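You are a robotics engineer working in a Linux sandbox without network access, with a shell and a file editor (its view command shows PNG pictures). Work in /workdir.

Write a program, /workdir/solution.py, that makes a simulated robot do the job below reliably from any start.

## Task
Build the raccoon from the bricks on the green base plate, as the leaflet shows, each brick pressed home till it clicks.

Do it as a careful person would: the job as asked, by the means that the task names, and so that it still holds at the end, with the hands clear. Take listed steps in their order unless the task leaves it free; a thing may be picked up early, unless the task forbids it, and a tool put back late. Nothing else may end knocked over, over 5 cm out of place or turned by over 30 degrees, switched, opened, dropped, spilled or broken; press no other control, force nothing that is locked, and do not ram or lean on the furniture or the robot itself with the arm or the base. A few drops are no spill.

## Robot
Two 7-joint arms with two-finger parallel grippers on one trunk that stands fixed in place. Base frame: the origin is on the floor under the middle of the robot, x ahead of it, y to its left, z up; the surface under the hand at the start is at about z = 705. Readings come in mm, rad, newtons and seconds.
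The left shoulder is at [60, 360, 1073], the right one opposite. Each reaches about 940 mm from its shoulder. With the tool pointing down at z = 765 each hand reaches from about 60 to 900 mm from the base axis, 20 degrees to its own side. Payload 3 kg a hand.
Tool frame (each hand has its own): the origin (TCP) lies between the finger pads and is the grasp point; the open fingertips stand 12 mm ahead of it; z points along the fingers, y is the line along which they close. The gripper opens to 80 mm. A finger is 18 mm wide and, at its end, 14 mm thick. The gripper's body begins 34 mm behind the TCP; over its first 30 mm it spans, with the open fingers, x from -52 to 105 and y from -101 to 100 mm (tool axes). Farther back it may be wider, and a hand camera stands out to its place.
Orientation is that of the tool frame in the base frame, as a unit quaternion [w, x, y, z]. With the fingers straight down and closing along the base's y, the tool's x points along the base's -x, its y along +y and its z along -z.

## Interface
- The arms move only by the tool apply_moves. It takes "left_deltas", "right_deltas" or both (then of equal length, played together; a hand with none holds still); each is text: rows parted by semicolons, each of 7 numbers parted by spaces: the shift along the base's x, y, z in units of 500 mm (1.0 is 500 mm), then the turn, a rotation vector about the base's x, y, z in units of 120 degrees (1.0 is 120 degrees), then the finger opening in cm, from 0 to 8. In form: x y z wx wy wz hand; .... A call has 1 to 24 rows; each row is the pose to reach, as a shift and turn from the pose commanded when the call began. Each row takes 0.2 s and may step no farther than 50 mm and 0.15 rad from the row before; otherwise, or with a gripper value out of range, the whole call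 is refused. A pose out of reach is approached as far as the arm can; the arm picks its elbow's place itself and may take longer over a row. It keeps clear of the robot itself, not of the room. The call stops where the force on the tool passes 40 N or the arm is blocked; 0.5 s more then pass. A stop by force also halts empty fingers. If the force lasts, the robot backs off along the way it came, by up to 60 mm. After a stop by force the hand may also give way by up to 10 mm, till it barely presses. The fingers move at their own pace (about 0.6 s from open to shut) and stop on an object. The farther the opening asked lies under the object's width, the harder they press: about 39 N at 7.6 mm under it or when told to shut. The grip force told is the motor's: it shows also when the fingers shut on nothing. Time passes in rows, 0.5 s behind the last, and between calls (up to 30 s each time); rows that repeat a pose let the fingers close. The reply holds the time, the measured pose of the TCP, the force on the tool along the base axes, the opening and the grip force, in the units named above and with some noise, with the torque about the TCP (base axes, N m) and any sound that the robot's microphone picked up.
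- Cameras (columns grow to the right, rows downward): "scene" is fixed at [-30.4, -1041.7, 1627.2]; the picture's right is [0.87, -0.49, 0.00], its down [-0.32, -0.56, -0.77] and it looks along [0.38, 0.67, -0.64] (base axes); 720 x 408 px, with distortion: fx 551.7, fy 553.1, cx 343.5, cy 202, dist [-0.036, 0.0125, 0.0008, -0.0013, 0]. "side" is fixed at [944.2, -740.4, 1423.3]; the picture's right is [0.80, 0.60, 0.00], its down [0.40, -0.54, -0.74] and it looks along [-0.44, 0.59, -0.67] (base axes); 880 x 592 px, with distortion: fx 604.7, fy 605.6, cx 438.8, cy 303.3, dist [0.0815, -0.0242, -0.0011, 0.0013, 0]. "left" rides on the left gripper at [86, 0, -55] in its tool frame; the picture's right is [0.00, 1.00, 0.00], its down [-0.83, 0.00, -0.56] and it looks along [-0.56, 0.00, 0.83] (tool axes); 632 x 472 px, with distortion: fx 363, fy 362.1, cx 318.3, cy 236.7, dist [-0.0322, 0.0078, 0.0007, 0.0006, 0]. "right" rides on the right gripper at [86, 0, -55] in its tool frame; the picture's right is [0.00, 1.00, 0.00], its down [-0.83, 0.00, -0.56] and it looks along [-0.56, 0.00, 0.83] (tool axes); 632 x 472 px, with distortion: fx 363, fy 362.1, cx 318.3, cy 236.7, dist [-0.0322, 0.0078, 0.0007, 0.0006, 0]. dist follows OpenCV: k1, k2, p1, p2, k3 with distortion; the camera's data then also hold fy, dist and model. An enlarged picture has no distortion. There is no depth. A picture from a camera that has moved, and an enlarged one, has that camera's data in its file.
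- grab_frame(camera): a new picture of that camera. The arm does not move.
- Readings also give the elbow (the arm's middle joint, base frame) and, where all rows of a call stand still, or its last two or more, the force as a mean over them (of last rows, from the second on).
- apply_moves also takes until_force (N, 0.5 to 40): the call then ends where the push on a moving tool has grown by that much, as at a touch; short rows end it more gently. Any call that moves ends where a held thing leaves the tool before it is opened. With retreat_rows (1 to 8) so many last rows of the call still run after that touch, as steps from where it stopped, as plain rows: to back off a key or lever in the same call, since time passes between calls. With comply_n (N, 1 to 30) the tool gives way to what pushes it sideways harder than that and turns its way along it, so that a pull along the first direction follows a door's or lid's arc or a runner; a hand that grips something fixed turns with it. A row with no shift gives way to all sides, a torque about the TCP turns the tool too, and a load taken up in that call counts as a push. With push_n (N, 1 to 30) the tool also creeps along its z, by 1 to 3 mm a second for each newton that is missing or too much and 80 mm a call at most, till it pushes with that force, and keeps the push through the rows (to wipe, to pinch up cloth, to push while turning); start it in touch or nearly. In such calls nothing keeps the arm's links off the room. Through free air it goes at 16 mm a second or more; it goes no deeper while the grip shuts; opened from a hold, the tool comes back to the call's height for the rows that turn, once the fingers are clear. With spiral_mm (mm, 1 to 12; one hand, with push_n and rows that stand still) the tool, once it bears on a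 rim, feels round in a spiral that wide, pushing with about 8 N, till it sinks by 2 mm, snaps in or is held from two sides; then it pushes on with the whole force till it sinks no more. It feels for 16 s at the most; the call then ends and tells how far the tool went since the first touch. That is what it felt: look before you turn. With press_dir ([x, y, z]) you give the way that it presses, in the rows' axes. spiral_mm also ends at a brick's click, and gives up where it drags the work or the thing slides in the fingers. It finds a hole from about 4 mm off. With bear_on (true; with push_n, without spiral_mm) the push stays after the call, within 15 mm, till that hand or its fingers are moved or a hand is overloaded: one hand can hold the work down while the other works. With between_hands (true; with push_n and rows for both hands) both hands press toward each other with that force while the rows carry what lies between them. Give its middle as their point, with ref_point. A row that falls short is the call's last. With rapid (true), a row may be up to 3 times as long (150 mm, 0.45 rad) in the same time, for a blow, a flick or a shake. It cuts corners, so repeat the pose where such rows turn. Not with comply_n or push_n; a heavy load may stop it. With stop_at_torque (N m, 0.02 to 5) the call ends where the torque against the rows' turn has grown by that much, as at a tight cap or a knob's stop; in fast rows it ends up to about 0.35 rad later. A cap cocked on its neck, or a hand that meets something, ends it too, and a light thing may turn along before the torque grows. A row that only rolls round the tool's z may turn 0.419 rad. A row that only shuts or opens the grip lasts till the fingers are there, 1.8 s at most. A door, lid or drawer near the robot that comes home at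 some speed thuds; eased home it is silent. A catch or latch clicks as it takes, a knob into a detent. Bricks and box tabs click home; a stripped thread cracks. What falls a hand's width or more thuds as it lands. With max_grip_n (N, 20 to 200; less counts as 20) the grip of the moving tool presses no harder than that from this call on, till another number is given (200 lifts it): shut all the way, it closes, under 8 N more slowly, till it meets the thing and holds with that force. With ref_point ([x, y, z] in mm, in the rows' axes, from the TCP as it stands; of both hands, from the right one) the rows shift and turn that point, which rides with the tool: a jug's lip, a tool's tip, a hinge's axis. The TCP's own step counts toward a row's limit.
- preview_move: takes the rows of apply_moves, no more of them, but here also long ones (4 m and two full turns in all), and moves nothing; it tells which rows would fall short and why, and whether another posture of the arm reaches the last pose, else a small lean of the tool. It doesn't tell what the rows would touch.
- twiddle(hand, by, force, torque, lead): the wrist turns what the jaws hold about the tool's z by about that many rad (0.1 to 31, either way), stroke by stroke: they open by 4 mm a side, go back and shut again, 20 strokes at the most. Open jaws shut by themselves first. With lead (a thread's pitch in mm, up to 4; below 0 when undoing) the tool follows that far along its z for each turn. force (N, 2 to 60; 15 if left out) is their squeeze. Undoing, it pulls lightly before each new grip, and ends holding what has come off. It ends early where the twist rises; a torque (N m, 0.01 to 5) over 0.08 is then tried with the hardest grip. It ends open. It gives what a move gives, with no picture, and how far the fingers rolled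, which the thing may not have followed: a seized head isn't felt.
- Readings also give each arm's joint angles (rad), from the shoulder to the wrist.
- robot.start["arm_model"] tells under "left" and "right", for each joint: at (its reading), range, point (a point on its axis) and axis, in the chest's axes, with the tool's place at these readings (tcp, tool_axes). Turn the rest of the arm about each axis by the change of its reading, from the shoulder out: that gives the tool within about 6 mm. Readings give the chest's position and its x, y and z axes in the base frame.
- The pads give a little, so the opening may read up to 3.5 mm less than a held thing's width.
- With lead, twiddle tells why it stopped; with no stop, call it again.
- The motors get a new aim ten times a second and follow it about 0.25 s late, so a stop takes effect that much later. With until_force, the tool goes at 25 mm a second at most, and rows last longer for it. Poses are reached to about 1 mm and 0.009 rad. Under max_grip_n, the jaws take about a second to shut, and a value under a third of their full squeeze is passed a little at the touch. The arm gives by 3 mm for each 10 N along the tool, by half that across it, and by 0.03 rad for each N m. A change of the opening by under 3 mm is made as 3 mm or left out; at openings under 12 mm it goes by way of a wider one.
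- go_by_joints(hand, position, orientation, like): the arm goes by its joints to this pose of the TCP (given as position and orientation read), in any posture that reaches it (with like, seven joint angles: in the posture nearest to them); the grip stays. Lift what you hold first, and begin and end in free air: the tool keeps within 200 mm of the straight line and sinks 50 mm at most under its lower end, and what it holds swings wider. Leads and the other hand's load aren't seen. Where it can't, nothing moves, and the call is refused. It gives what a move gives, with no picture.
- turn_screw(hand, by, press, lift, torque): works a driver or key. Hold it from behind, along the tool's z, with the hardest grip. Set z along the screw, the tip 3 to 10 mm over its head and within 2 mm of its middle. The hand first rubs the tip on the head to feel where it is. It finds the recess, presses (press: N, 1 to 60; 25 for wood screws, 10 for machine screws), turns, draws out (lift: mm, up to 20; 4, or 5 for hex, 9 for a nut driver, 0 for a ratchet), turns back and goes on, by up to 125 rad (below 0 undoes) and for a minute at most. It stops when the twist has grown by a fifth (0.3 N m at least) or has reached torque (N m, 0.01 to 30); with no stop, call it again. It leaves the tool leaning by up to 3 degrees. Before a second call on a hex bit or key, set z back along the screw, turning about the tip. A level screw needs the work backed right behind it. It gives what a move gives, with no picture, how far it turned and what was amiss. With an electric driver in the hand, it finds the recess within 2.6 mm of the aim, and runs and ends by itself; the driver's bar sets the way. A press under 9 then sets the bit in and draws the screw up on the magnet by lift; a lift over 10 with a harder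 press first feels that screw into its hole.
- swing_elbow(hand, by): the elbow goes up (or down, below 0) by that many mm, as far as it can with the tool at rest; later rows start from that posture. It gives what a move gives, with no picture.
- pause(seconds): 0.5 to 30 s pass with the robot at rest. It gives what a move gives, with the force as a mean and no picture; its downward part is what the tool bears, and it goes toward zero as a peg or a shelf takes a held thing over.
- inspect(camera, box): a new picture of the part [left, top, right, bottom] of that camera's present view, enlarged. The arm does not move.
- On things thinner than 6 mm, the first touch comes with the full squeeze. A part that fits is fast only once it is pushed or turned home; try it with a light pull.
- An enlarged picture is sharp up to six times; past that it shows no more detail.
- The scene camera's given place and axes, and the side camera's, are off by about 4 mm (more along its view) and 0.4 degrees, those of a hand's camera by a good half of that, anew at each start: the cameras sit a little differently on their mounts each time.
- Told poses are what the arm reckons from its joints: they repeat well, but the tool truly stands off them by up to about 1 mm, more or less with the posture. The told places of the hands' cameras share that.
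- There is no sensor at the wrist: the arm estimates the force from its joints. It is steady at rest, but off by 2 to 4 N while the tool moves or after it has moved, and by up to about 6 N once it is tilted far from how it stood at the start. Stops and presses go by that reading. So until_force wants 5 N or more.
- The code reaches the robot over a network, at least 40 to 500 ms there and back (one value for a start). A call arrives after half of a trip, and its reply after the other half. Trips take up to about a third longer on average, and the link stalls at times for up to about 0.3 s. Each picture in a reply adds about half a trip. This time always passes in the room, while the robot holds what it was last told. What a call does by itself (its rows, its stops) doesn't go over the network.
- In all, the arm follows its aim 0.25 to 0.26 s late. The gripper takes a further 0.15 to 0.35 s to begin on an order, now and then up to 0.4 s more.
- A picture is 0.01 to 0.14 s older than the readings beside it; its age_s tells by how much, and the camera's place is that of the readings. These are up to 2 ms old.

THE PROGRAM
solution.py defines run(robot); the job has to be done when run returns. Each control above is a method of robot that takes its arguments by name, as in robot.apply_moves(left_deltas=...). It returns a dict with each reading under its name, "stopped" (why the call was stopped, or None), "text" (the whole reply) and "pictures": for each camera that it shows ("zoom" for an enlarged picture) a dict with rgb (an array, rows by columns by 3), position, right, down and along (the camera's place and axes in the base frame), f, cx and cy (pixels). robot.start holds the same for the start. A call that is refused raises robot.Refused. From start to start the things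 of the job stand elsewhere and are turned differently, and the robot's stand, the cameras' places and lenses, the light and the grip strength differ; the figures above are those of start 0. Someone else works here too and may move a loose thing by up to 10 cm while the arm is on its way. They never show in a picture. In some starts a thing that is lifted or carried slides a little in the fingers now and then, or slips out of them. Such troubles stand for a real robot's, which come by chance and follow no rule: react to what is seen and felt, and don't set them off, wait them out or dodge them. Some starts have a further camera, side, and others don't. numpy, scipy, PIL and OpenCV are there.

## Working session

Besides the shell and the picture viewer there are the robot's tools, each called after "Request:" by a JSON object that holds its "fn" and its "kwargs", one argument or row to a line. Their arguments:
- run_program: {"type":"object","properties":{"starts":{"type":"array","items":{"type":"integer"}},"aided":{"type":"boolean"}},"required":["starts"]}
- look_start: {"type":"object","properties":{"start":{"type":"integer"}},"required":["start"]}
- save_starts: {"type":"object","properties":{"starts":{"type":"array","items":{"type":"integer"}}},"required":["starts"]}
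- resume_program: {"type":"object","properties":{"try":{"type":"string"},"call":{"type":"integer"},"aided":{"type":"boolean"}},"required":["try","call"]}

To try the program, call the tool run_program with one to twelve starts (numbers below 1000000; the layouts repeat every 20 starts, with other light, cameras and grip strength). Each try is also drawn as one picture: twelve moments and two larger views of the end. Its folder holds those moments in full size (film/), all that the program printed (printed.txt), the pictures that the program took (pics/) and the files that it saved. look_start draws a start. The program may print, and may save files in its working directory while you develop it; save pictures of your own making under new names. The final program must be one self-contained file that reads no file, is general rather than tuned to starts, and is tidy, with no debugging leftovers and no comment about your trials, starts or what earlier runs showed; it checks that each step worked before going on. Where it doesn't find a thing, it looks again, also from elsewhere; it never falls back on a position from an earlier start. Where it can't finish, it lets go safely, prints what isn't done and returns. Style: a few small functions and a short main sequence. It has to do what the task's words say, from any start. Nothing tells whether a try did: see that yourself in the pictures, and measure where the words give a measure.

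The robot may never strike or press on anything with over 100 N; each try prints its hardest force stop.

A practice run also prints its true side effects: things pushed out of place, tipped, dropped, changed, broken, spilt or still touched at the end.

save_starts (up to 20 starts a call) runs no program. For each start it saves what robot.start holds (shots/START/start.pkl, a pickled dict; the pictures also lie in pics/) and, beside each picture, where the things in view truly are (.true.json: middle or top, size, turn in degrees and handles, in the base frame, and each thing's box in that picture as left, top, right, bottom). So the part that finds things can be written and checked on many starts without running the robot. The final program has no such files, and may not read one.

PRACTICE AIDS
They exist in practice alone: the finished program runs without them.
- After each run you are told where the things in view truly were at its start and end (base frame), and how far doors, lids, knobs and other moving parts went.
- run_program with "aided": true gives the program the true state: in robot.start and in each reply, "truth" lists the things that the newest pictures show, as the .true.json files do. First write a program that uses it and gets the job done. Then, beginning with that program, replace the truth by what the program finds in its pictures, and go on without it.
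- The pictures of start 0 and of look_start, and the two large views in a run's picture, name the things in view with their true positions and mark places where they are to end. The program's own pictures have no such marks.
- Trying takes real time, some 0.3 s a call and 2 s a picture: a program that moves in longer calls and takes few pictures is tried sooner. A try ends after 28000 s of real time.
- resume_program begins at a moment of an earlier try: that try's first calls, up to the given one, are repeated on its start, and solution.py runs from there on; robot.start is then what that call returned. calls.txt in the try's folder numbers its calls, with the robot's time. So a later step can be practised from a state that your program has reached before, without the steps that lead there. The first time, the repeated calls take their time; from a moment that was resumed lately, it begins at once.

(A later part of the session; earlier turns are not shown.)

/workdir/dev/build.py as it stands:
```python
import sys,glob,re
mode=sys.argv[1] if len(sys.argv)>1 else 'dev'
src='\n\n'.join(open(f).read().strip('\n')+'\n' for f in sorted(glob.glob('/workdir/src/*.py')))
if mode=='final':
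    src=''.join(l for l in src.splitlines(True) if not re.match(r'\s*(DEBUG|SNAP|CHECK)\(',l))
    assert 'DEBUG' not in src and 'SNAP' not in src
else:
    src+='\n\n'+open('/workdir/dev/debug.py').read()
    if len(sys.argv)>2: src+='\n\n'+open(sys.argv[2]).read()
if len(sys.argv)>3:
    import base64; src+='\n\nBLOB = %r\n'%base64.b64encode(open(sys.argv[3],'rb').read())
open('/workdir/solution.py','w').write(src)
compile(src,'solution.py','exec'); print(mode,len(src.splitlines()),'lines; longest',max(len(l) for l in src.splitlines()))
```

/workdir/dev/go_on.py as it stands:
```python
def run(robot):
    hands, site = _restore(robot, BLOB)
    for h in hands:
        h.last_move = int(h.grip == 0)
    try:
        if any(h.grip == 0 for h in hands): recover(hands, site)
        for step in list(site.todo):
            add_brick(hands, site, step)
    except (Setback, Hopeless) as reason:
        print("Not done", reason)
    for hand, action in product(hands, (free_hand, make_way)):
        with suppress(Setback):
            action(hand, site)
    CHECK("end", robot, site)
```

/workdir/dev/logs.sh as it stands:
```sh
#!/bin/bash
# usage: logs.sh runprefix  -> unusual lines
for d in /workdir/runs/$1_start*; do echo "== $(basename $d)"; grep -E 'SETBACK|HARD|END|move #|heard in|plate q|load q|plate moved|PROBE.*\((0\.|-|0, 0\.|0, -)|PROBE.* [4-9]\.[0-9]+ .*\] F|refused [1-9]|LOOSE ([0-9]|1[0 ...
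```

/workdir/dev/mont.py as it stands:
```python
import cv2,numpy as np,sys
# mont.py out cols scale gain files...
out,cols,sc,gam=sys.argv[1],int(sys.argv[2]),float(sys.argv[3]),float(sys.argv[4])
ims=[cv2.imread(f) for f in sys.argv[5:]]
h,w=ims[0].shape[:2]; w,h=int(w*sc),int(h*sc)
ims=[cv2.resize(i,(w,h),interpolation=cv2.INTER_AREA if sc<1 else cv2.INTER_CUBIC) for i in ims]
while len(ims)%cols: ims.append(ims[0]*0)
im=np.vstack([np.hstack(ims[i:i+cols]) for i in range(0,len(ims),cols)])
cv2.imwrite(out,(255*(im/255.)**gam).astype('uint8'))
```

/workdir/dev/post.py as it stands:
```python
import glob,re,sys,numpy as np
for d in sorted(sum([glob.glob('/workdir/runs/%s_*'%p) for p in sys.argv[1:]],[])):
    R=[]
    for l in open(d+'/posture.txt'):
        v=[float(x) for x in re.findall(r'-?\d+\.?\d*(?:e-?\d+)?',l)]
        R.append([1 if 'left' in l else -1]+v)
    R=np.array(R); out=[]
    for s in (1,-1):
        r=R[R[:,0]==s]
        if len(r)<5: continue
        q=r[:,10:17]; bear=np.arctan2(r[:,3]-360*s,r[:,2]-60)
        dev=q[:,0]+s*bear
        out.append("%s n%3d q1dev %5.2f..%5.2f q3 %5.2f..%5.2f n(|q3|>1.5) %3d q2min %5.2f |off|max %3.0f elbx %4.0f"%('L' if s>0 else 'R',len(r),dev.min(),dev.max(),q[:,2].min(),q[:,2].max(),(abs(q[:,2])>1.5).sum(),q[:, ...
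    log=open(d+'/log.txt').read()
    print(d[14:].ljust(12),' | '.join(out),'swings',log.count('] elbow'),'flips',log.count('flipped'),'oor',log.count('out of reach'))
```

```bash
cd /workdir && ls runs/029_start26/state_*.pkl | tr '\n' ' '; S=$(ls runs/029_start26/state_4[89]*.pkl | tail -1); echo $S; python3 dev/build.py dev dev/go_on.py $S
```

```text
runs/029_start26/state_124.pkl runs/029_start26/state_129.pkl runs/029_start26/state_178.pkl runs/029_start26/state_202.pkl runs/029_start26/state_231.pkl runs/029_start26/state_262.pkl runs/029_start26/state_290.pkl runs/029_start26/state_317.pkl runs/029_start26/state_344.pkl runs/029_start26/state_370.pkl runs/029_start26/state_404.pkl runs/029_start26/state_435.pkl runs/029_start26/state_467.pkl runs/029_start26/state_492.pkl runs/029_start26/state_65.pkl runs/029_start26/state_684.pkl runs/029_start26/state_95.pkl runs/029_start26/state_492.pkl
dev 1394 lines; longest 4182
```

Request:
{"fn": "resume_program", "kwargs": {
  "try": "029_start26",
  "call": 492
}}

```text
start 26: the program ran to its end; ended at 755 s after 34 calls; force stops 0; side effects: none; picture: runs/030_start26/film.png
truly, at the start (base frame, mm): light green base plate middle [342.0, -138.0, 710.0], turned 175.0 degrees; black two-by-three brick middle [384.0, 168.0, 723.0], turned 102.0 degrees; black two-by-three brick middle [300.0, -366.0, 723.0], turned -106.0 degrees; black two-by-two brick middle [329.0, -522.0, 723.0], turned -58.0 degrees; grey two-by-six brick middle [459.0, -383.0, 723.0], turned 179.0 degrees; white two-by-two brick middle [469.0, 119.0, 723.0], turned 97.0 degrees; white two-by-two brick middle [433.0, 289.0, 723.0], turned 97.0 degrees; grey two-by-two sloped brick middle [442.0, -515.0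, 723.0], turned -113.0 degrees; grey two-by-two sloped brick middle [469.0, -441.0, 723.0], turned -133.0 degrees; black two-by-two sloped brick middle [319.0, 129.0, 723.0], turned 102.0 degrees; white two-by-four brick middle [366.0, 260.0, 723.0], turned -78.0 degrees; black two-by-six brick middle [301.0, 237.0, 723.0], turned -80.0 degrees; grey two-by-four brick middle [447.0, 204.0, 723.0], turned 102.0 degrees; black two-by-two sloped brick middle [305.0, -643.0, 717.0], turned -14.0 degrees; black two-by-two sloped brick middle [411.0, -569.0, 723.0], turned -10.0 degrees; leaflet middle [694.0, -9.0, 838.0], turned -90.0 degrees
truly, at the end (base frame, mm): light green base plate middle [348.0, -143.0, 710.0], turned 175.0 degrees; black two-by-three brick middle [299.0, -147.0, 723.0], turned 85.0 degrees; black two-by-three brick middle [363.0, -153.0, 723.0], turned -95.0 degrees; black two-by-two brick middle [396.0, -148.0, 723.0], turned -95.0 degrees; grey two-by-six brick middle [332.0, -142.0, 742.0], turned -5.0 degrees; white two-by-two brick middle [396.0, -148.0, 742.0], turned -6.0 degrees; white two-by-two brick middle [332.0, -142.0, 762.0], turned -5.0 degrees; grey two-by-two sloped brick middle [364.0, -145.0, 762.0], turned -6.0 degrees; grey two-by-two sloped brick middle [300.0, -139.0, 762.0], turned 174.0 degrees; black two-by-two sloped brick middle [316.0, -140.0, 838.0], turned -6.0 degrees; white two-by-four brick middle [332.0, -142.0, 781.0], turned 175.0 degrees; black two-by-six brick middle [332.0, -142.0, 800.0], turned 174.0 degrees; grey two-by-four brick middle [332.0, -142.0, 819.0], turned -6.0 degrees; black two-by-two sloped brick middle [348.0, -143.0, 838.0], turned 174.0 degrees; black two-by-two sloped brick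 middle [395.0, -148.0, 762.0], turned 174.0 degrees; wooden play tray middle [388.0, 182.0, 712.0], turned -79.0 degrees
truly, parts that move: left birch drawer slides from 0 (shut) to 304 (open) mm: 0 at the start, 0 to 0 on the way, 0 at the end; middle birch drawer slides from 0 (shut) to 304 (open) mm: 0 at the start, 0 to 0 on the way, 0 at the end
```

```bash
cd /workdir && cut -c1-230 runs/030_start26/log.txt; grep right runs/030_start26/posture.txt | cut -c1-130 | head -14; python3 dev/mont.py dev/a.jpg 1 1.0 1 runs/030_start26/film.png
```

```text
[701.1 #497] plan slope right cost 0.5 [ 3.   0.  20.5] 42.0 wrist [-9.98 93.33] r 372 refused 0
[703.0 #498] NOTE twisted right False [ 420.2 -567.8  995.8] [-2.58  0.59  2.07  2.56 -0.62  0.99 -0.05]
[709.3 #500] NOTE untwisted right [ 600.5 -360.1 1023.5] [-0.04  0.03  0.04  2.16 -0.    0.95  0.  ]
[713.7 #502]   hover q 0.95 [ 0.94 -0.1  -0.67  0.03 -0.01  0.23] z 705.6
[738.3 #516]     touch F [0.  0.9 6.8] None
[739.5 #517]     press F [ 2.3 -0.7  9.2] None op 30.7
[740.6 #518]     press F [ 2.  -1.2  9.2] None op 30.7
[741.8 #519]     press F [ 0.2 -2.  11.8] click op 30.7
[741.8 #519]   SEATED black slope True F [ 0.2 -2.  11.8] held [  3.16  -0.89 -21.06] flip -1.0
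[745.7 #523]   VERIFY q 0.76 [-0.18  0.13 -0.5   0.1  -0.07 -0.22] clicks 1
[754.6 #526] END todo 0 calls 526 real 83 cpu 2
498 right [ 420. -568.  996.] wrist -15 off -162 [ -23. -499. 1357.] [-2.58  0.59  2.07  2.56 -0.62  0.99 -0.05]
499 right [ 600. -360. 1023.] wrist -45 off 23 [ 152. -337. 1385.] [-1.96 -0.08  1.94  2.16  0.1   0.96 -0.07]
501 right [ 302. -642.  761.] wrist -10 off 40 [ 206. -469. 1344.] [-0.57  0.34 -0.16  2.73  0.58  0.1  -1.04]
503 right [ 301. -642.  749.] wrist -10 off 37 [ 212. -481. 1335.] [-0.63  0.38 -0.09  2.71  0.61  0.06 -1.08]
504 right [ 301. -642.  726.] wrist -10 off 30 [ 222. -504. 1318.] [-0.73  0.47  0.01  2.68  0.64 -0.   -1.12]
505 right [ 301. -642.  726.] wrist -10 off 30 [ 222. -504. 1318.] [-0.73  0.47  0.01  2.68  0.64 -0.   -1.12]
506 right [ 301. -641.  900.] wrist -10 off -43 [  40. -403. 1396.] [-0.31 -0.23 -0.6   2.81 -0.25  0.54 -0.44]
507 right [ 364. -226.  905.] wrist 76 off -42 [  54. -409. 1396.] [ 0.74 -0.35 -0.39  2.93 -0.25  0.55 -1.94]
508 right [ 350. -144.  906.] wrist 93 off -30 [  82. -381. 1398.] [ 0.98 -0.25 -0.37  2.84 -0.18  0.55 -2.29]
511 right [ 353. -145.  860.] wrist 93 off -11 [ 114. -334. 1394.] [ 1.01 -0.08 -0.4   2.84 -0.09  0.38 -2.35]
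514 right [ 351. -144.  855.] wrist 93 off -8 [ 116. -329. 1393.] [ 1.01 -0.07 -0.39  2.85 -0.08  0.36 -2.35]
515 right [ 351. -144.  855.] wrist 93 off -8 [ 116. -329. 1393.] [ 1.02 -0.07 -0.4   2.85 -0.05  0.36 -2.37]
516 right [ 351. -145.  851.] wrist 93 off -7 [ 119. -325. 1392.] [ 1.02 -0.05 -0.4   2.85 -0.03  0.34 -2.39]
517 right [ 351. -144.  849.] wrist 93 off -6 [ 120. -323. 1392.] [ 1.02 -0.04 -0.4   2.85 -0.03  0.33 -2.39]
```

```bash
cd /workdir; cp -r src dev/src_v6; python3 dev/build.py dev; ls runs/030_start26 | grep -v '^s[0-9]\|^state'
```

```text
dev 1375 lines; longest 287
calls.txt
film
film.png
log.txt
pics
posture.txt
printed.txt
solution.py
```

Request:
{"fn": "run_program", "kwargs": {
  "starts": [35,37,40,41,45,46,48,38,53,47]
}}

```text
start 35: the program ran to its end; ended at 611 s after 477 calls; force stops 0; side effects: none; picture: runs/031_start35/film.png
truly, at the start (base frame, mm): light green base plate middle [472.0, -107.0, 710.0], turned -176.0 degrees; black two-by-three brick middle [500.0, 165.0, 723.0], turned 92.0 degrees; black two-by-three brick middle [538.0, -508.0, 723.0], turned 62.0 degrees; black two-by-two brick middle [551.0, -435.0, 723.0], turned -117.0 degrees; grey two-by-six brick middle [564.0, -306.0, 723.0], turned 19.0 degrees; white two-by-two brick middle [574.0, 101.0, 723.0], turned 86.0 degrees; white two-by-two brick middle [570.0, 275.0, 723.0], turned 87.0 degrees; grey two-by-two sloped brick middle [497.0, -587.0, 717.0], turned 153.0 degrees; grey two-by-two sloped brick middle [476.0, -510.0, 723.0], turned -93.0 degrees; black two-by-two sloped brick middle [429.0, 138.0, 723.0], turned 92.0 degrees; white two-by-four brick middle [499.0, 258.0, 723.0], turned -88.0 degrees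; black two-by-six brick middle [430.0, 247.0, 723.0], turned -90.0 degrees; grey two-by-four brick middle [569.0, 189.0, 723.0], turned 91.0 degrees; black two-by-two sloped brick middle [606.0, -471.0, 723.0], turned -114.0 degrees; black two-by-two sloped brick middle [431.0, -448.0, 723.0], turned 76.0 degrees; wooden play tray middle [507.0, 177.0, 712.0], turned -90.0 degrees
truly, at the end (base frame, mm): light green base plate middle [480.0, -110.0, 710.0], turned -176.0 degrees; black two-by-three brick middle [463.0, -103.0, 723.0], turned 94.0 degrees; black two-by-three brick middle [527.0, -99.0, 723.0], turned 94.0 degrees; black two-by-two brick middle [432.0, -113.0, 723.0], turned -176.0 degrees; grey two-by-six brick middle [496.0, -109.0, 742.0], turned 4.0 degrees; white two-by-two brick middle [496.0, -109.0, 762.0], turned 4.0 degrees; white two-by-two brick middle [432.0, -113.0, 742.0], turned 4.0 degrees; grey two-by-two sloped brick middle [528.0, -107.0, 762.0], turned 4.0 degrees; grey two-by-two sloped brick middle [464.0, -111.0, 762.0], turned -176.0 degrees; black two-by-two sloped brick middle [480.0, -110.0, 839.0], turned 4.0 degrees; white two-by-four brick middle [496.0, -109.0, 781.0], turned -176.0 degrees; black two-by-six brick middle [496.0, -109.0, 800.0], turned -176.0 degrees; grey two-by-four brick middle [496.0, -109.0, 819.0], turned 4.0 degrees; black two-by-two sloped brick middle [512.0, -108.0, 839.0], turned -177.0 degrees; black two-by-two sloped brick middle [432.0, -113.0, 762.0], turned 4.0 degrees; wooden play tray middle [507.0, 177.0, 712.0], turned -90.0 degrees
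truly, parts that move: left birch drawer slides from 0 (shut) to 304 (open) mm: 0 at the start, 0 to 0 on the way, 0 at the end; middle birch drawer slides from 0 (shut) to 304 (open) mm: 0 at the start, 0 to 0 on the way, 0 at the end
The raccoon is built.

start 37: the program ran to its end; ended at 569 s after 464 calls; force stops 0; side effects: none; picture: runs/031_start37/film.png
truly, at the start (base frame, mm): light green base plate middle [349.0, 8.0, 710.0], turned -168.0 degrees; black two-by-three brick middle [397.0, 289.0, 723.0], turned 93.0 degrees; black two-by-three brick middle [362.0, -433.0, 723.0], turned 163.0 degrees; black two-by-two brick middle [441.0, -242.0, 723.0], turned 99.0 degrees; grey two-by-six brick middle [374.0, -280.0, 723.0], turned 97.0 degrees; white two-by-two brick middle [471.0, 227.0, 723.0], turned 87.0 degrees; white two-by-two brick middle [464.0, 401.0, 723.0], turned 88.0 degrees; grey two-by-two sloped brick middle [294.0, -437.0, 723.0], turned -61.0 degrees; grey two-by-two sloped brick middle [486.0, -291.0, 723.0], turned -144.0 degrees; black two-by-two sloped brick middle [326.0, 261.0, 723.0], turned 93.0 degrees; white two-by-four brick middle [393.0, 382.0, 723.0], turned -87.0 degrees; black two-by-six brick middle [325.0, 370.0, 723.0], turned -89.0 degrees; grey two-by-four brick middle [464.0, 314.0, 723.0], turned 92.0 degrees; black two-by-two sloped brick middle [447.0, -390.0, 723.0], turned -117.0 degrees; black two-by-two sloped brick middle [302.0, -256.0, 723.0], turned -87.0 degrees; wooden play tray middle [403.0, 302.0, 712.0], turned -89.0 degrees
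truly, at the end (base frame, mm): light green base plate middle [356.0, 9.0, 710.0], turned -169.0 degrees; black two-by-three brick middle [401.0, 26.0, 723.0], turned 101.0 degrees; black two-by-three brick middle [338.0, 14.0, 723.0], turned -79.0 degrees; black two-by-two brick middle [308.0, 0.0, 723.0], turned 11.0 degrees; grey two-by-six brick middle [371.0, 12.0, 742.0], turned 11.0 degrees; white two-by-two brick middle [308.0, 0.0, 742.0], turned 11.0 degrees; white two-by-two brick middle [371.0, 12.0, 762.0], turned -79.0 degrees; grey two-by-two sloped brick middle [340.0, 6.0, 761.0], turned -169.0 degrees; grey two-by-two sloped brick middle [403.0, 18.0, 761.0], turned 11.0 degrees; black two-by-two sloped brick middle [308.0, 0.0, 761.0], turned 11.0 degrees; white two-by-four brick middle [371.0, 12.0, 781.0], turned -169.0 degrees; black two-by-six brick middle [371.0, 12.0, 800.0], turned -169.0 degrees; grey two-by-four brick middle [371.0, 12.0, 819.0], turned 11.0 degrees; black two-by-two sloped brick middle [387.0, 15.0, 838.0], turned -169.0 degrees; black two-by-two sloped brick middle [355.0, 9.0, 838.0], turned 11.0 degrees; wooden play tray middle [387.0, -328.0, 712.0], turned -85.0 degrees
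The raccoon is built.

start 40: the program ran to its end; ended at 583 s after 488 calls; force stops 0; side effects: none; picture: runs/031_start40/film.png
truly, at the start (base frame, mm): light green base plate middle [500.0, -199.0, 710.0], turned -160.0 degrees; black two-by-three brick middle [535.0, 159.0, 723.0], turned 101.0 degrees; black two-by-three brick middle [597.0, -432.0, 723.0], turned -176.0 degrees; black two-by-two brick middle [596.0, -369.0, 723.0], turned 94.0 degrees; grey two-by-six brick middle [526.0, -401.0, 723.0], turned 92.0 degrees; white two-by-two brick middle [617.0, 107.0, 723.0], turned 95.0 degrees; white two-by-two brick middle [586.0, 278.0, 723.0], turned 96.0 degrees; grey two-by-two sloped brick middle [606.0, -514.0, 723.0], turned -161.0 degrees; grey two-by-two sloped brick middle [445.0, -568.0, 723.0], turned 147.0 degrees; black two-by-two sloped brick middle [468.0, 120.0, 723.0], turned 101.0 degrees; white two-by-four brick middle [518.0, 250.0, 723.0], turned -79.0 degrees; black two-by-six brick middle [452.0, 229.0, 723.0], turned -81.0 degrees; grey two-by-four brick middle [598.0, 193.0, 723.0], turned 100.0 degrees; black two-by-two sloped brick middle [553.0, -538.0, 723.0], turned -105.0 degrees; black two-by-two sloped brick middle [434.0, -357.0, 723.0], turned -19.0 degrees; wooden play tray middle [539.0, 172.0, 712.0], turned -81.0 degrees
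truly, at the end (base frame, mm): light green base plate middle [511.0, -202.0, 710.0], turned -160.0 degrees; black two-by-three brick middle [493.0, -200.0, 723.0], turned 110.0 degrees; black two-by-three brick middle [553.0, -178.0, 723.0], turned -70.0 degrees; black two-by-two brick middle [466.0, -218.0, 723.0], turned 110.0 degrees; grey two-by-six brick middle [526.0, -196.0, 742.0], turned 20.0 degrees; white two-by-two brick middle [526.0, -196.0, 762.0], turned 20.0 degrees; white two-by-two brick middle [466.0, -218.0, 742.0], turned 20.0 degrees; grey two-by-two sloped brick middle [496.0, -207.0, 762.0], turned -160.0 degrees; grey two-by-two sloped brick middle [556.0, -185.0, 762.0], turned 20.0 degrees; black two-by-two sloped brick middle [511.0, -202.0, 838.0], turned 20.0 degrees; white two-by-four brick middle [526.0, -196.0, 781.0], turned -160.0 degrees; black two-by-six brick middle [526.0, -196.0, 800.0], turned -160.0 degrees; grey two-by-four brick middle [526.0, -196.0, 819.0], turned 20.0 degrees; black two-by-two sloped brick middle [541.0, -191.0, 838.0], turned -160.0 degrees; black two-by-two sloped brick middle [466.0, -218.0, 762.0], turned 20.0 degrees; wooden play tray middle [539.0, 172.0, 712.0], turned -81.0 degrees
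truly, parts that move: left birch drawer slides from 0 (shut) to 304 (open) mm: 0 at the start, 0 to 0 on the way, 0 at the end
The raccoon is built.

start 41: the program ran to its end; ended at 668 s after 496 calls; force stops 0; side effects: none; picture: runs/031_start41/film.png
truly, at the start (base frame, mm): light green base plate middle [429.0, -176.0, 710.0], turned -2.0 degrees; black two-by-three brick middle [442.0, 117.0, 723.0], turned 90.0 degrees; black two-by-three brick middle [406.0, -464.0, 723.0], turned -91.0 degrees; black two-by-two brick middle [463.0, -460.0, 723.0], turned -125.0 degrees; grey two-by-six brick middle [523.0, -508.0, 723.0], turned 98.0 degrees; white two-by-two brick middle [513.0, 51.0, 723.0], turned 85.0 degrees; white two-by-two brick middle [515.0, 225.0, 723.0], turned 85.0 degrees; grey two-by-two sloped brick middle [350.0, -694.0, 717.0], turned -99.0 degrees; grey two-by-two sloped brick middle [336.0, -446.0, 723.0], turned -111.0 degrees; black two-by-two sloped brick middle [370.0, 92.0, 723.0], turned 90.0 degrees; white two-by-four brick middle [443.0, 210.0, 723.0], turned -90.0 degrees; black two-by-six brick middle [374.0, 202.0, 723.0], turned -92.0 degrees; grey two-by-four brick middle [511.0, 139.0, 723.0], turned 90.0 degrees; black two-by-two sloped brick middle [354.0, -584.0, 723.0], turned 91.0 degrees; black two-by-two sloped brick middle [527.0, -609.0, 723.0], turned 14.0 degrees; blue stacking ring middle [635.0, -420.0, 714.0], turned -90.0 degrees
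truly, at the end (base frame, mm): light green base plate middle [435.0, -175.0, 710.0], turned -2.0 degrees; black two-by-three brick middle [387.0, -181.0, 723.0], turned 88.0 degrees; black two-by-three brick middle [451.0, -184.0, 723.0], turned -92.0 degrees; black two-by-two brick middle [483.0, -177.0, 723.0], turned 177.0 degrees; grey two-by-six brick middle [419.0, -175.0, 742.0], turned -2.0 degrees; white two-by-two brick middle [483.0, -177.0, 742.0], turned -3.0 degrees; white two-by-two brick middle [419.0, -174.0, 762.0], turned -3.0 degrees; grey two-by-two sloped brick middle [451.0, -176.0, 762.0], turned -3.0 degrees; grey two-by-two sloped brick middle [387.0, -173.0, 762.0], turned 177.0 degrees; black two-by-two sloped brick middle [435.0, -175.0, 838.0], turned 177.0 degrees; white two-by-four brick middle [419.0, -174.0, 781.0], turned 178.0 degrees; black two-by-six brick middle [419.0, -174.0, 800.0], turned 178.0 degrees; grey two-by-four brick middle [419.0, -174.0, 819.0], turned -2.0 degrees; black two-by-two sloped brick middle [483.0, -177.0, 761.0], turned 177.0 degrees; black two-by-two sloped brick middle [403.0, -174.0, 838.0], turned -2.0 degrees; wooden play tray middle [435.0, -500.0, 712.0], turned -90.0 degrees
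truly, parts that move: left birch drawer slides from 0 (shut) to 304 (open) mm: 0 at the start, 0 to 0 on the way, 0 at the end; middle birch drawer slides from 0 (shut) to 304 (open) mm: 0 at the start, 0 to 0 on the way, 0 at the end
Setback with the white 2x2 brick: the brick is not where it was seen.
The raccoon is built.

start 45: the program ran to its end; ended at 958 s after 588 calls; force stops 0; side effects: none; picture: runs/031_start45/film.png
truly, at the start (base frame, mm): light green base plate middle [381.0, -199.0, 710.0], turned -91.0 degrees; black two-by-three brick middle [371.0, 52.0, 723.0], turned 85.0 degrees; black two-by-three brick middle [310.0, -430.0, 723.0], turned -168.0 degrees; black two-by-two brick middle [453.0, -394.0, 723.0], turned 85.0 degrees; grey two-by-six brick middle [379.0, -415.0, 723.0], turned 83.0 degrees; white two-by-two brick middle [436.0, -20.0, 723.0], turned 79.0 degrees; white two-by-two brick middle [453.0, 153.0, 723.0], turned 80.0 degrees; grey two-by-two sloped brick middle [338.0, -633.0, 717.0], turned -68.0 degrees; grey two-by-two sloped brick middle [308.0, -525.0, 723.0], turned -160.0 degrees; black two-by-two sloped brick middle [296.0, 34.0, 723.0], turned 85.0 degrees; white two-by-four brick middle [380.0, 145.0, 723.0], turned -95.0 degrees; black two-by-six brick middle [311.0, 143.0, 723.0], turned -97.0 degrees; grey two-by-four brick middle [441.0, 68.0, 723.0], turned 84.0 degrees; black two-by-two sloped brick middle [357.0, -573.0, 723.0], turned 85.0 degrees; black two-by-two sloped brick middle [401.0, -517.0, 723.0], turned 153.0 degrees; leaflet middle [673.0, 3.0, 838.0], turned -83.0 degrees
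truly, at the end (base frame, mm): light green base plate middle [388.0, -197.0, 710.0], turned -91.0 degrees; black two-by-three brick middle [380.0, -149.0, 723.0], turned -1.0 degrees; black two-by-three brick middle [379.0, -213.0, 723.0], turned 179.0 degrees; black two-by-two brick middle [387.0, -245.0, 723.0], turned 179.0 degrees; grey two-by-six brick middle [388.0, -181.0, 742.0], turned 89.0 degrees; white two-by-two brick middle [387.0, -245.0, 742.0], turned 89.0 degrees; white two-by-two brick middle [388.0, -181.0, 762.0], turned 89.0 degrees; grey two-by-two sloped brick middle [388.0, -213.0, 762.0], turned -90.0 degrees; grey two-by-two sloped brick middle [388.0, -149.0, 762.0], turned 89.0 degrees; black two-by-two sloped brick middle [387.0, -245.0, 762.0], turned 89.0 degrees; white two-by-four brick middle [388.0, -181.0, 781.0], turned -91.0 degrees; black two-by-six brick middle [388.0, -181.0, 800.0], turned -91.0 degrees; grey two-by-four brick middle [388.0, -181.0, 819.0], turned 89.0 degrees; black two-by-two sloped brick middle [388.0, -197.0, 838.0], turned 89.0 degrees; black two-by-two sloped brick middle [388.0, -165.0, 838.0], turned -90.0 degrees; green hexagon block middle [608.0, -599.0, 724.0], turned -39.0 degrees
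truly, parts that move: left birch drawer slides from 0 (shut) to 304 (open) mm: 0 at the start, 0 to 0 on the way, 0 at the end; middle birch drawer slides from 0 (shut) to 304 (open) mm: 0 at the start, 0 to 0 on the way, 0 at the end
Setback with the black 2x3 brick: the brick is not where it was seen.
Setback with the grey slope brick: the fingers met something beside the brick.
Setback with the grey slope brick: the fingers met something beside the brick.
The raccoon is built.

start 46: the program ran to its end; ended at 709 s after 476 calls; force stops 0; side effects: none; picture: runs/031_start46/film.png
truly, at the start (base frame, mm): light green base plate middle [342.0, -138.0, 710.0], turned 175.0 degrees; black two-by-three brick middle [384.0, 168.0, 723.0], turned 102.0 degrees; black two-by-three brick middle [300.0, -366.0, 723.0], turned -106.0 degrees; black two-by-two brick middle [329.0, -522.0, 723.0], turned -58.0 degrees; grey two-by-six brick middle [459.0, -383.0, 723.0], turned 179.0 degrees; white two-by-two brick middle [469.0, 119.0, 723.0], turned 97.0 degrees; white two-by-two brick middle [433.0, 289.0, 723.0], turned 97.0 degrees; grey two-by-two sloped brick middle [442.0, -515.0, 723.0], turned -113.0 degrees; grey two-by-two sloped brick middle [469.0, -441.0, 723.0], turned -133.0 degrees; black two-by-two sloped brick middle [319.0, 129.0, 723.0], turned 102.0 degrees; white two-by-four brick middle [366.0, 260.0, 723.0], turned -78.0 degrees; black two-by-six brick middle [301.0, 237.0, 723.0], turned -80.0 degrees; grey two-by-four brick middle [447.0, 204.0, 723.0], turned 102.0 degrees; black two-by-two sloped brick middle [305.0, -643.0, 717.0], turned -14.0 degrees; black two-by-two sloped brick middle [411.0, -569.0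, 723.0], turned -10.0 degrees; blue stacking ring middle [585.0, -370.0, 714.0], turned -90.0 degrees
truly, at the end (base frame, mm): light green base plate middle [347.0, -143.0, 710.0], turned 175.0 degrees; black two-by-three brick middle [299.0, -147.0, 723.0], turned 85.0 degrees; black two-by-three brick middle [362.0, -153.0, 723.0], turned -95.0 degrees; black two-by-two brick middle [395.0, -148.0, 723.0], turned -95.0 degrees; grey two-by-six brick middle [331.0, -142.0, 742.0], turned 175.0 degrees; white two-by-two brick middle [395.0, -148.0, 742.0], turned -5.0 degrees; white two-by-two brick middle [331.0, -142.0, 762.0], turned -5.0 degrees; grey two-by-two sloped brick middle [363.0, -145.0, 762.0], turned -5.0 degrees; grey two-by-two sloped brick middle [299.0, -139.0, 761.0], turned 175.0 degrees; black two-by-two sloped brick middle [316.0, -140.0, 839.0], turned -5.0 degrees; white two-by-four brick middle [331.0, -142.0, 781.0], turned 175.0 degrees; black two-by-six brick middle [331.0, -142.0, 800.0], turned 175.0 degrees; grey two-by-four brick middle [331.0, -142.0, 819.0], turned -5.0 degrees; black two-by-two sloped brick middle [347.0, -143.0, 838.0], turned 175.0 degrees; black two-by-two sloped brick middle [395.0, -148.0, 762.0], turned 175.0 degrees; wooden play tray middle [388.0, 182.0, 712.0], turned -79.0 degrees
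truly, parts that move: left birch drawer slides from 0 (shut) to 304 (open) mm: 0 at the start, 0 to 0 on the way, 0 at the end; middle birch drawer slides from 0 (shut) to 304 (open) mm: 0 at the start, 0 to 0 on the way, 0 at the end
The raccoon is built.

start 48: the program ran to its end; ended at 703 s after 468 calls; force stops 0; side effects: none; picture: runs/031_start48/film.png
truly, at the start (base frame, mm): light green base plate middle [319.0, -172.0, 710.0], turned -59.0 degrees; black two-by-three brick middle [352.0, 130.0, 723.0], turned 90.0 degrees; black two-by-three brick middle [292.0, -520.0, 723.0], turned -11.0 degrees; black two-by-two brick middle [466.0, -558.0, 723.0], turned 80.0 degrees; grey two-by-six brick middle [377.0, -392.0, 723.0], turned 91.0 degrees; white two-by-two brick middle [424.0, 64.0, 723.0], turned 85.0 degrees; white two-by-two brick middle [425.0, 238.0, 723.0], turned 85.0 degrees; grey two-by-two sloped brick middle [365.0, -561.0, 723.0], turned -55.0 degrees; grey two-by-two sloped brick middle [444.0, -481.0, 723.0], turned -61.0 degrees; black two-by-two sloped brick middle [280.0, 105.0, 723.0], turned 90.0 degrees; white two-by-four brick middle [353.0, 223.0, 723.0], turned -90.0 degrees; black two-by-six brick middle [284.0, 214.0, 723.0], turned -92.0 degrees; grey two-by-four brick middle [421.0, 152.0, 723.0], turned 90.0 degrees; black two-by-two sloped brick middle [348.0, -641.0, 717.0], turned 104.0 degrees; black two-by-two sloped brick middle [299.0, -467.0, 723.0], turned 76.0 degrees; leaflet middle [692.0, -27.0, 838.0], turned -77.0 degrees
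truly, at the end (base frame, mm): light green base plate middle [321.0, -175.0, 710.0], turned -59.0 degrees; black two-by-three brick middle [290.0, -138.0, 723.0], turned 31.0 degrees; black two-by-three brick middle [322.0, -193.0, 723.0], turned 31.0 degrees; black two-by-two brick middle [346.0, -216.0, 723.0], turned -149.0 degrees; grey two-by-six brick middle [313.0, -161.0, 742.0], turned 121.0 degrees; white two-by-two brick middle [346.0, -216.0, 742.0], turned 121.0 degrees; white two-by-two brick middle [313.0, -161.0, 762.0], turned 121.0 degrees; grey two-by-two sloped brick middle [297.0, -134.0, 762.0], turned 121.0 degrees; grey two-by-two sloped brick middle [329.0, -189.0, 762.0], turned -59.0 degrees; black two-by-two sloped brick middle [346.0, -216.0, 762.0], turned 121.0 degrees; white two-by-four brick middle [313.0, -161.0, 781.0], turned -59.0 degrees; black two-by-six brick middle [313.0, -161.0, 800.0], turned -59.0 degrees; grey two-by-four brick middle [313.0, -161.0, 819.0], turned 121.0 degrees; black two-by-two sloped brick middle [305.0, -147.0, 838.0], turned -59.0 degrees; black two-by-two sloped brick middle [321.0, -175.0, 838.0], turned 121.0 degrees; wooden play tray middle [359.0, 142.0, 712.0], turned -91.0 degrees
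truly, parts that move: left birch drawer slides from 0 (shut) to 304 (open) mm: 0 at the start, 0 to 0 on the way, 0 at the end; middle birch drawer slides from 0 (shut) to 304 (open) mm: 0 at the start, 0 to 0 on the way, 0 at the end
The raccoon is built.

start 38: the program ran to its end; ended at 733 s after 555 calls; force stops 0; side effects: none; picture: runs/031_start38/film.png
truly, at the start (base frame, mm): light green base plate middle [497.0, -132.0, 710.0], turned 173.0 degrees; black two-by-three brick middle [475.0, 155.0, 723.0], turned 88.0 degrees; black two-by-three brick middle [454.0, -632.0, 717.0], turned -165.0 degrees; black two-by-two brick middle [582.0, -484.0, 723.0], turned -148.0 degrees; grey two-by-six brick middle [477.0, -401.0, 723.0], turned 92.0 degrees; white two-by-two brick middle [545.0, 86.0, 723.0], turned 83.0 degrees; white two-by-two brick middle [552.0, 260.0, 723.0], turned 83.0 degrees; grey two-by-two sloped brick middle [392.0, -540.0, 723.0], turned -140.0 degrees; grey two-by-two sloped brick middle [390.0, -626.0, 717.0], turned -81.0 degrees; black two-by-two sloped brick middle [402.0, 132.0, 723.0], turned 88.0 degrees; white two-by-four brick middle [479.0, 247.0, 723.0], turned -92.0 degrees; black two-by-six brick middle [410.0, 241.0, 723.0], turned -94.0 degrees; grey two-by-four brick middle [545.0, 174.0, 723.0], turned 88.0 degrees; black two-by-two sloped brick middle [557.0, -566.0, 723.0], turned -58.0 degrees; black two-by-two sloped brick middle [400.0, -356.0, 723.0], turned 75.0 degrees; wooden play tray middle [485.0, -450.0, 712.0], turned -90.0 degrees
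truly, at the end (base frame, mm): light green base plate middle [506.0, -133.0, 710.0], turned 173.0 degrees; black two-by-three brick middle [457.0, -135.0, 723.0], turned 83.0 degrees; black two-by-three brick middle [521.0, -143.0, 723.0], turned -97.0 degrees; black two-by-two brick middle [553.0, -139.0, 723.0], turned 173.0 degrees; grey two-by-six brick middle [490.0, -131.0, 742.0], turned -7.0 degrees; white two-by-two brick middle [553.0, -139.0, 742.0], turned -7.0 degrees; white two-by-two brick middle [490.0, -131.0, 762.0], turned 173.0 degrees; grey two-by-two sloped brick middle [458.0, -127.0, 762.0], turned 172.0 degrees; grey two-by-two sloped brick middle [522.0, -135.0, 762.0], turned -7.0 degrees; black two-by-two sloped brick middle [474.0, -129.0, 838.0], turned -7.0 degrees; white two-by-four brick middle [490.0, -131.0, 781.0], turned -7.0 degrees; black two-by-six brick middle [490.0, -131.0, 800.0], turned -7.0 degrees; grey two-by-four brick middle [490.0, -131.0, 819.0], turned 173.0 degrees; black two-by-two sloped brick middle [506.0, -133.0, 839.0], turned 173.0 degrees; black two-by-two sloped brick middle [553.0, -139.0, 762.0], turned 173.0 degrees; wooden play tray middle [485.0, -450.0, 712.0], turned -90.0 degrees
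truly, parts that move: left birch drawer slides from 0 (shut) to 304 (open) mm: 0 at the start, 0 to 0 on the way, 0 at the end; middle birch drawer slides from 0 (shut) to 304 (open) mm: 0 at the start, 0 to 0 on the way, 0 at the end
Setback with the black 2x3 brick: the fingers met something beside the brick.
Setback with the black 2x3 brick: the fingers met something beside the brick.
The raccoon is built.

start 53: the program ran to its end; ended at 612 s after 486 calls; force stops 0; side effects: none; picture: runs/031_start53/film.png
truly, at the start (base frame, mm): light green base plate middle [310.0, -35.0, 710.0], turned -121.0 degrees; black two-by-three brick middle [391.0, 240.0, 723.0], turned 95.0 degrees; black two-by-three brick middle [376.0, -327.0, 723.0], turned -122.0 degrees; black two-by-two brick middle [283.0, -364.0, 723.0], turned 86.0 degrees; grey two-by-six brick middle [427.0, -206.0, 723.0], turned -148.0 degrees; white two-by-two brick middle [468.0, 180.0, 723.0], turned 90.0 degrees; white two-by-two brick middle [454.0, 354.0, 723.0], turned 90.0 degrees; grey two-by-two sloped brick middle [432.0, -485.0, 717.0], turned -130.0 degrees; grey two-by-two sloped brick middle [455.0, -314.0, 723.0], turned 101.0 degrees; black two-by-two sloped brick middle [321.0, 208.0, 723.0], turned 95.0 degrees; white two-by-four brick middle [384.0, 333.0, 723.0], turned -85.0 degrees; black two-by-six brick middle [316.0, 318.0, 723.0], turned -87.0 degrees; grey two-by-four brick middle [458.0, 268.0, 723.0], turned 95.0 degrees; black two-by-two sloped brick middle [473.0, -379.0, 723.0], turned -148.0 degrees; black two-by-two sloped brick middle [314.0, -248.0, 723.0], turned 11.0 degrees; blue stacking ring middle [585.0, -220.0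, 714.0], turned -90.0 degrees
truly, at the end (base frame, mm): light green base plate middle [311.0, -36.0, 710.0], turned -121.0 degrees; black two-by-three brick middle [296.0, -46.0, 723.0], turned 149.0 degrees; black two-by-three brick middle [329.0, 9.0, 723.0], turned -31.0 degrees; black two-by-two brick middle [286.0, -77.0, 723.0], turned 59.0 degrees; grey two-by-six brick middle [319.0, -22.0, 742.0], turned -121.0 degrees; white two-by-two brick middle [286.0, -77.0, 742.0], turned 59.0 degrees; white two-by-two brick middle [320.0, -22.0, 762.0], turned 59.0 degrees; grey two-by-two sloped brick middle [303.0, -50.0, 762.0], turned -121.0 degrees; grey two-by-two sloped brick middle [336.0, 5.0, 761.0], turned 59.0 degrees; black two-by-two sloped brick middle [287.0, -77.0, 762.0], turned 59.0 degrees; white two-by-four brick middle [320.0, -22.0, 781.0], turned -121.0 degrees; black two-by-six brick middle [320.0, -22.0, 800.0], turned -121.0 degrees; grey two-by-four brick middle [320.0, -23.0, 819.0], turned 59.0 degrees; black two-by-two sloped brick middle [328.0, -9.0, 838.0], turned -121.0 degrees; black two-by-two sloped brick middle [311.0, -36.0, 838.0], turned 59.0 degrees; green hexagon block middle [608.0, -449.0, 724.0], turned -39.0 degrees
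truly, parts that move: left birch drawer slides from 0 (shut) to 304 (open) mm: 0 at the start, 0 to 0 on the way, 0 at the end; middle birch drawer slides from 0 (shut) to 304 (open) mm: 0 at the start, 0 to 0 on the way, 0 at the end
Setback with the white 2x2 brick: the brick is not where it was seen.
The raccoon is built.

start 47: the program ran to its end; ended at 726 s after 469 calls; force stops 0; side effects: none; picture: runs/031_start47/film.png
truly, at the start (base frame, mm): light green base plate middle [396.0, -165.0, 710.0], turned 82.0 degrees; black two-by-three brick middle [373.0, 127.0, 723.0], turned 89.0 degrees; black two-by-three brick middle [304.0, -471.0, 723.0], turned 92.0 degrees; black two-by-two brick middle [463.0, -572.0, 723.0], turned 114.0 degrees; grey two-by-six brick middle [376.0, -417.0, 723.0], turned 92.0 degrees; white two-by-two brick middle [444.0, 59.0, 723.0], turned 83.0 degrees; white two-by-two brick middle [449.0, 233.0, 723.0], turned 84.0 degrees; grey two-by-two sloped brick middle [318.0, -375.0, 723.0], turned -57.0 degrees; grey two-by-two sloped brick middle [430.0, -516.0, 723.0], turned 159.0 degrees; black two-by-two sloped brick middle [301.0, 103.0, 723.0], turned 89.0 degrees; white two-by-four brick middle [377.0, 220.0, 723.0], turned -91.0 degrees; black two-by-six brick middle [308.0, 213.0, 723.0], turned -93.0 degrees; grey two-by-four brick middle [443.0, 147.0, 723.0], turned 88.0 degrees; black two-by-two sloped brick middle [427.0, -380.0, 723.0], turned 103.0 degrees; black two-by-two sloped brick middle [433.0, -441.0, 723.0], turned 6.0 degrees; leaflet middle [649.0, -22.0, 838.0], turned -91.0 degrees
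truly, at the end (base frame, mm): light green base plate middle [402.0, -168.0, 710.0], turned 81.0 degrees; black two-by-three brick middle [401.0, -120.0, 723.0], turned -9.0 degrees; black two-by-three brick middle [391.0, -183.0, 723.0], turned -9.0 degrees; black two-by-two brick middle [394.0, -216.0, 723.0], turned 171.0 degrees; grey two-by-six brick middle [404.0, -152.0, 742.0], turned 81.0 degrees; white two-by-two brick middle [394.0, -216.0, 742.0], turned 81.0 degrees; white two-by-two brick middle [404.0, -152.0, 761.0], turned 81.0 degrees; grey two-by-two sloped brick middle [409.0, -121.0, 761.0], turned 81.0 degrees; grey two-by-two sloped brick middle [399.0, -184.0, 761.0], turned -99.0 degrees; black two-by-two sloped brick middle [394.0, -216.0, 762.0], turned 81.0 degrees; white two-by-four brick middle [404.0, -152.0, 781.0], turned -99.0 degrees; black two-by-six brick middle [404.0, -152.0, 800.0], turned -99.0 degrees; grey two-by-four brick middle [404.0, -152.0, 819.0], turned 81.0 degrees; black two-by-two sloped brick middle [407.0, -137.0, 838.0], turned -99.0 degrees; black two-by-two sloped brick middle [402.0, -168.0, 838.0], turned 81.0 degrees; wooden play tray middle [385.0, -465.0, 712.0], turned -89.0 degrees
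truly, parts that move: left birch drawer slides from 0 (shut) to 304 (open) mm: 0 at the start, 0 to 0 on the way, 0 at the end
The raccoon is built.
```

```bash
cd /workdir; dev/logs.sh 031 170 | grep -v 'load q 0.[89]\|PROBE.*(0, 0) \|END'; python3 dev/post.py 031 | cut -c1-12,95-
```

```text
== 031_start35
== 031_start37
== 031_start38
[108.5 #73]   move #73 right goal [ 453.64 -631.17  726.28] miss [-0.95  0.02  4.92  0.17 -0.08 -0.02] F [-1.7 -1.1  1.4] op 42.0 {'until_force': 9} ["stopped in row 8 (r
[108.5 #73] SETBACK the fingers met something beside the brick
[182.1 #131]   move #131 right goal [ 453.54 -631.23  726.35] miss [ 0.53 -0.21  4.85  0.08  0.18  0.  ] F [-1.4 -1.7 -0.4] op 42.0 {'until_force': 9} ["stopped in row 8 
[182.1 #131] SETBACK the fingers met something beside the brick
[226.2 #162]   move #162 right goal [ 494.54 -511.68  726.26] miss [ 0.37  0.18  5.44 -0.23 -0.14  0.11] F [-0.3 -1.  -1.1] op 46.9 {'until_force': 7} ["stopped in row 11
[226.2 #162] NOTE laid right [ 494.9 -511.5  731.7] lean 0.01 short 5.440398447593907 drop 1 up [-0. -0.  1.] [-0.49  0.53  0.1   2.45 -0.31  0.17 -0.1 ]
[262.7 #195] plate q 0.70 stray 0.000 [ 497.43 -132.75  705.79    0.      0.     -0.14]
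[269.7 #202] plate q 0.69 stray 0.000 [ 497.76 -132.7   705.86    0.      0.     -0.14]
== 031_start40
== 031_start41
[247.9 #187] SETBACK the brick is not where it was seen
== 031_start45
[132.6 #73] SETBACK the brick is not where it was seen
[192.9 #107]   move #107 left goal [370.28  52.01 725.12] miss [ 0.32  0.72  4.68 -0.08 -0.12  0.  ] F [-0.9 -1.1  0.2] op 30.8 {'until_force': 7} ["stopped in row 10 (le
[192.9 #107] NOTE laid left [371.   51.7 729.8] lean 0.00 short 4.6795655415171495 drop -1 up [-0.  0.  1.] [ 0.52  0.52  0.15  2.5  -0.53  0.14 -0.39]
[450.4 #278]   move #278 right goal [ 338.32 -628.83  726.4 ] miss [-0.03 -0.    5.1   0.18  0.27 -0.06] F [-0.5 -0.6  0.8] op 41.7 {'until_force': 9} ["stopped in row 8 
[450.4 #278] SETBACK the fingers met something beside the brick
[502.5 #309]   load q 0.52 moved [-10.14  -0.77  -2.02  -0.06   1.29  -0.13]
[502.5 #309]   load q 0.77 moved [-1.42  0.41 -7.57 -0.23 -2.6   0.01]
[586.9 #359]   move #359 right goal [ 338.35 -628.84  726.05] miss [-0.2  -0.3   5.65 -0.06  0.22  0.21] F [-0.1 -1.5 -0.2] op 42.3 {'until_force': 9} ["stopped in row 8 
[586.9 #359] SETBACK the fingers met something beside the brick
[636.0 #386]   move #386 right goal [ 338.83 -470.85  734.65] miss [ 0.57 -0.45  3.95  0.23 -0.09 -0.11] F [-0.6  0.7 -1.6] op 30.5 {'until_force': 7} ["stopped in row 11
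[636.0 #386] NOTE laid right [ 339.4 -471.3  738.6] lean 0.00 short 3.9466854405982303 drop 1 up [-0. -0.  1.] [-0.47  0.38  0.21  2.9   0.52 -0.15 -0.78]
[669.6 #406] NOTE twisted right False [ 366.7 -481.   825. ] [ 1.11 -0.23 -1.7   2.89 -0.79  0.31 -2.97]
[678.7 #409] NOTE untwisted right [ 599.9 -359.9 1025.6] [ 0.41  0.03 -0.41  2.16  0.01  0.96 -0.01]
== 031_start46
[185.4 #119] plate q 0.68 stray 0.000 [ 343.51 -138.51  705.93    0.      0.     -0.09]
== 031_start47
== 031_start48
[532.2 #356] NOTE twisted right False [285.4 212.7 842.4] [-1.16 -0.75  2.3   1.92  0.77  0.82 -0.82]
[542.5 #359] NOTE untwisted right [ 600.  -359.8 1025.2] [-0.24  0.02  0.24  2.16 -0.01  0.95  0.01]
== 031_start53
[254.3 #195] SETBACK the brick is not where it was seen
[496.4 #388]   load q 0.48 moved [-3.57 -0.32 -2.36  0.13  1.01 -0.05]
031_start35 5 elbx  -12 | R n167 q1dev -1.18.. 0.31 q3 -0.32.. 0.97 n(|q3|>1.5)   0 q2min -0.46 |off|max 207 elbx   -6 swings 2 flips 0 oor 0
031_start37 5 elbx  -22 | R n152 q1dev -1.17.. 0.36 q3 -0.39.. 0.95 n(|q3|>1.5)   0 q2min -0.54 |off|max 193 elbx  -16 swings 3 flips 0 oor 0
031_start38 6 elbx  -33 | R n218 q1dev -1.14.. 0.61 q3 -0.61.. 0.94 n(|q3|>1.5)   0 q2min -0.46 |off|max 199 elbx   -7 swings 4 flips 0 oor 0
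031_start40 2 elbx  -16 | R n205 q1dev -1.10.. 0.99 q3 -0.97.. 0.90 n(|q3|>1.5)   0 q2min -0.46 |off|max 176 elbx   -8 swings 2 flips 0 oor 0
031_start41 5 elbx  -13 | R n221 q1dev -1.34.. 0.58 q3 -0.58.. 1.04 n(|q3|>1.5)   0 q2min -0.46 |off|max 203 elbx   -7 swings 3 flips 0 oor 0
031_start45 1 elbx  -14 | R n291 q1dev -1.51.. 2.22 q3 -2.54.. 1.13 n(|q3|>1.5)   5 q2min -0.75 |off|max 211 elbx  -35 swings 4 flips 0 oor 0
031_start46 6 elbx  -19 | R n151 q1dev -1.53.. 0.33 q3 -0.30.. 1.13 n(|q3|>1.5)   0 q2min -0.46 |off|max 213 elbx   -7 swings 2 flips 0 oor 0
031_start47 3 elbx  -17 | R n197 q1dev -1.45.. 0.38 q3 -0.43.. 1.28 n(|q3|>1.5)   0 q2min -0.46 |off|max 216 elbx   -6 swings 4 flips 0 oor 0
031_start48 4 elbx  -23 | R n197 q1dev -2.49.. 0.46 q3 -0.64.. 2.48 n(|q3|>1.5)   7 q2min -0.95 |off|max 165 elbx   -5 swings 5 flips 0 oor 0
031_start53 1 elbx   -7 | R n135 q1dev -1.44.. 0.22 q3 -0.35.. 1.09 n(|q3|>1.5)   0 q2min -0.49 |off|max 238 elbx   -8 swings 4 flips 0 oor 0
```

```bash
cd /workdir && python3 -c "
import cv2
for f in ['dev/leaf.png','runs/031_start40/film.png']: print(cv2.imread(f).shape)
"; ls runs/031_start40/film
```

```text
(1416, 1896, 3)
(1000, 1280, 3)
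00_0s.png
01_24s.png
02_47s.png
03_82s.png
04_109s.png
05_135s.png
06_172s.png
07_218s.png
08_276s.png
09_384s.png
10_478s.png
11_583s.png
```

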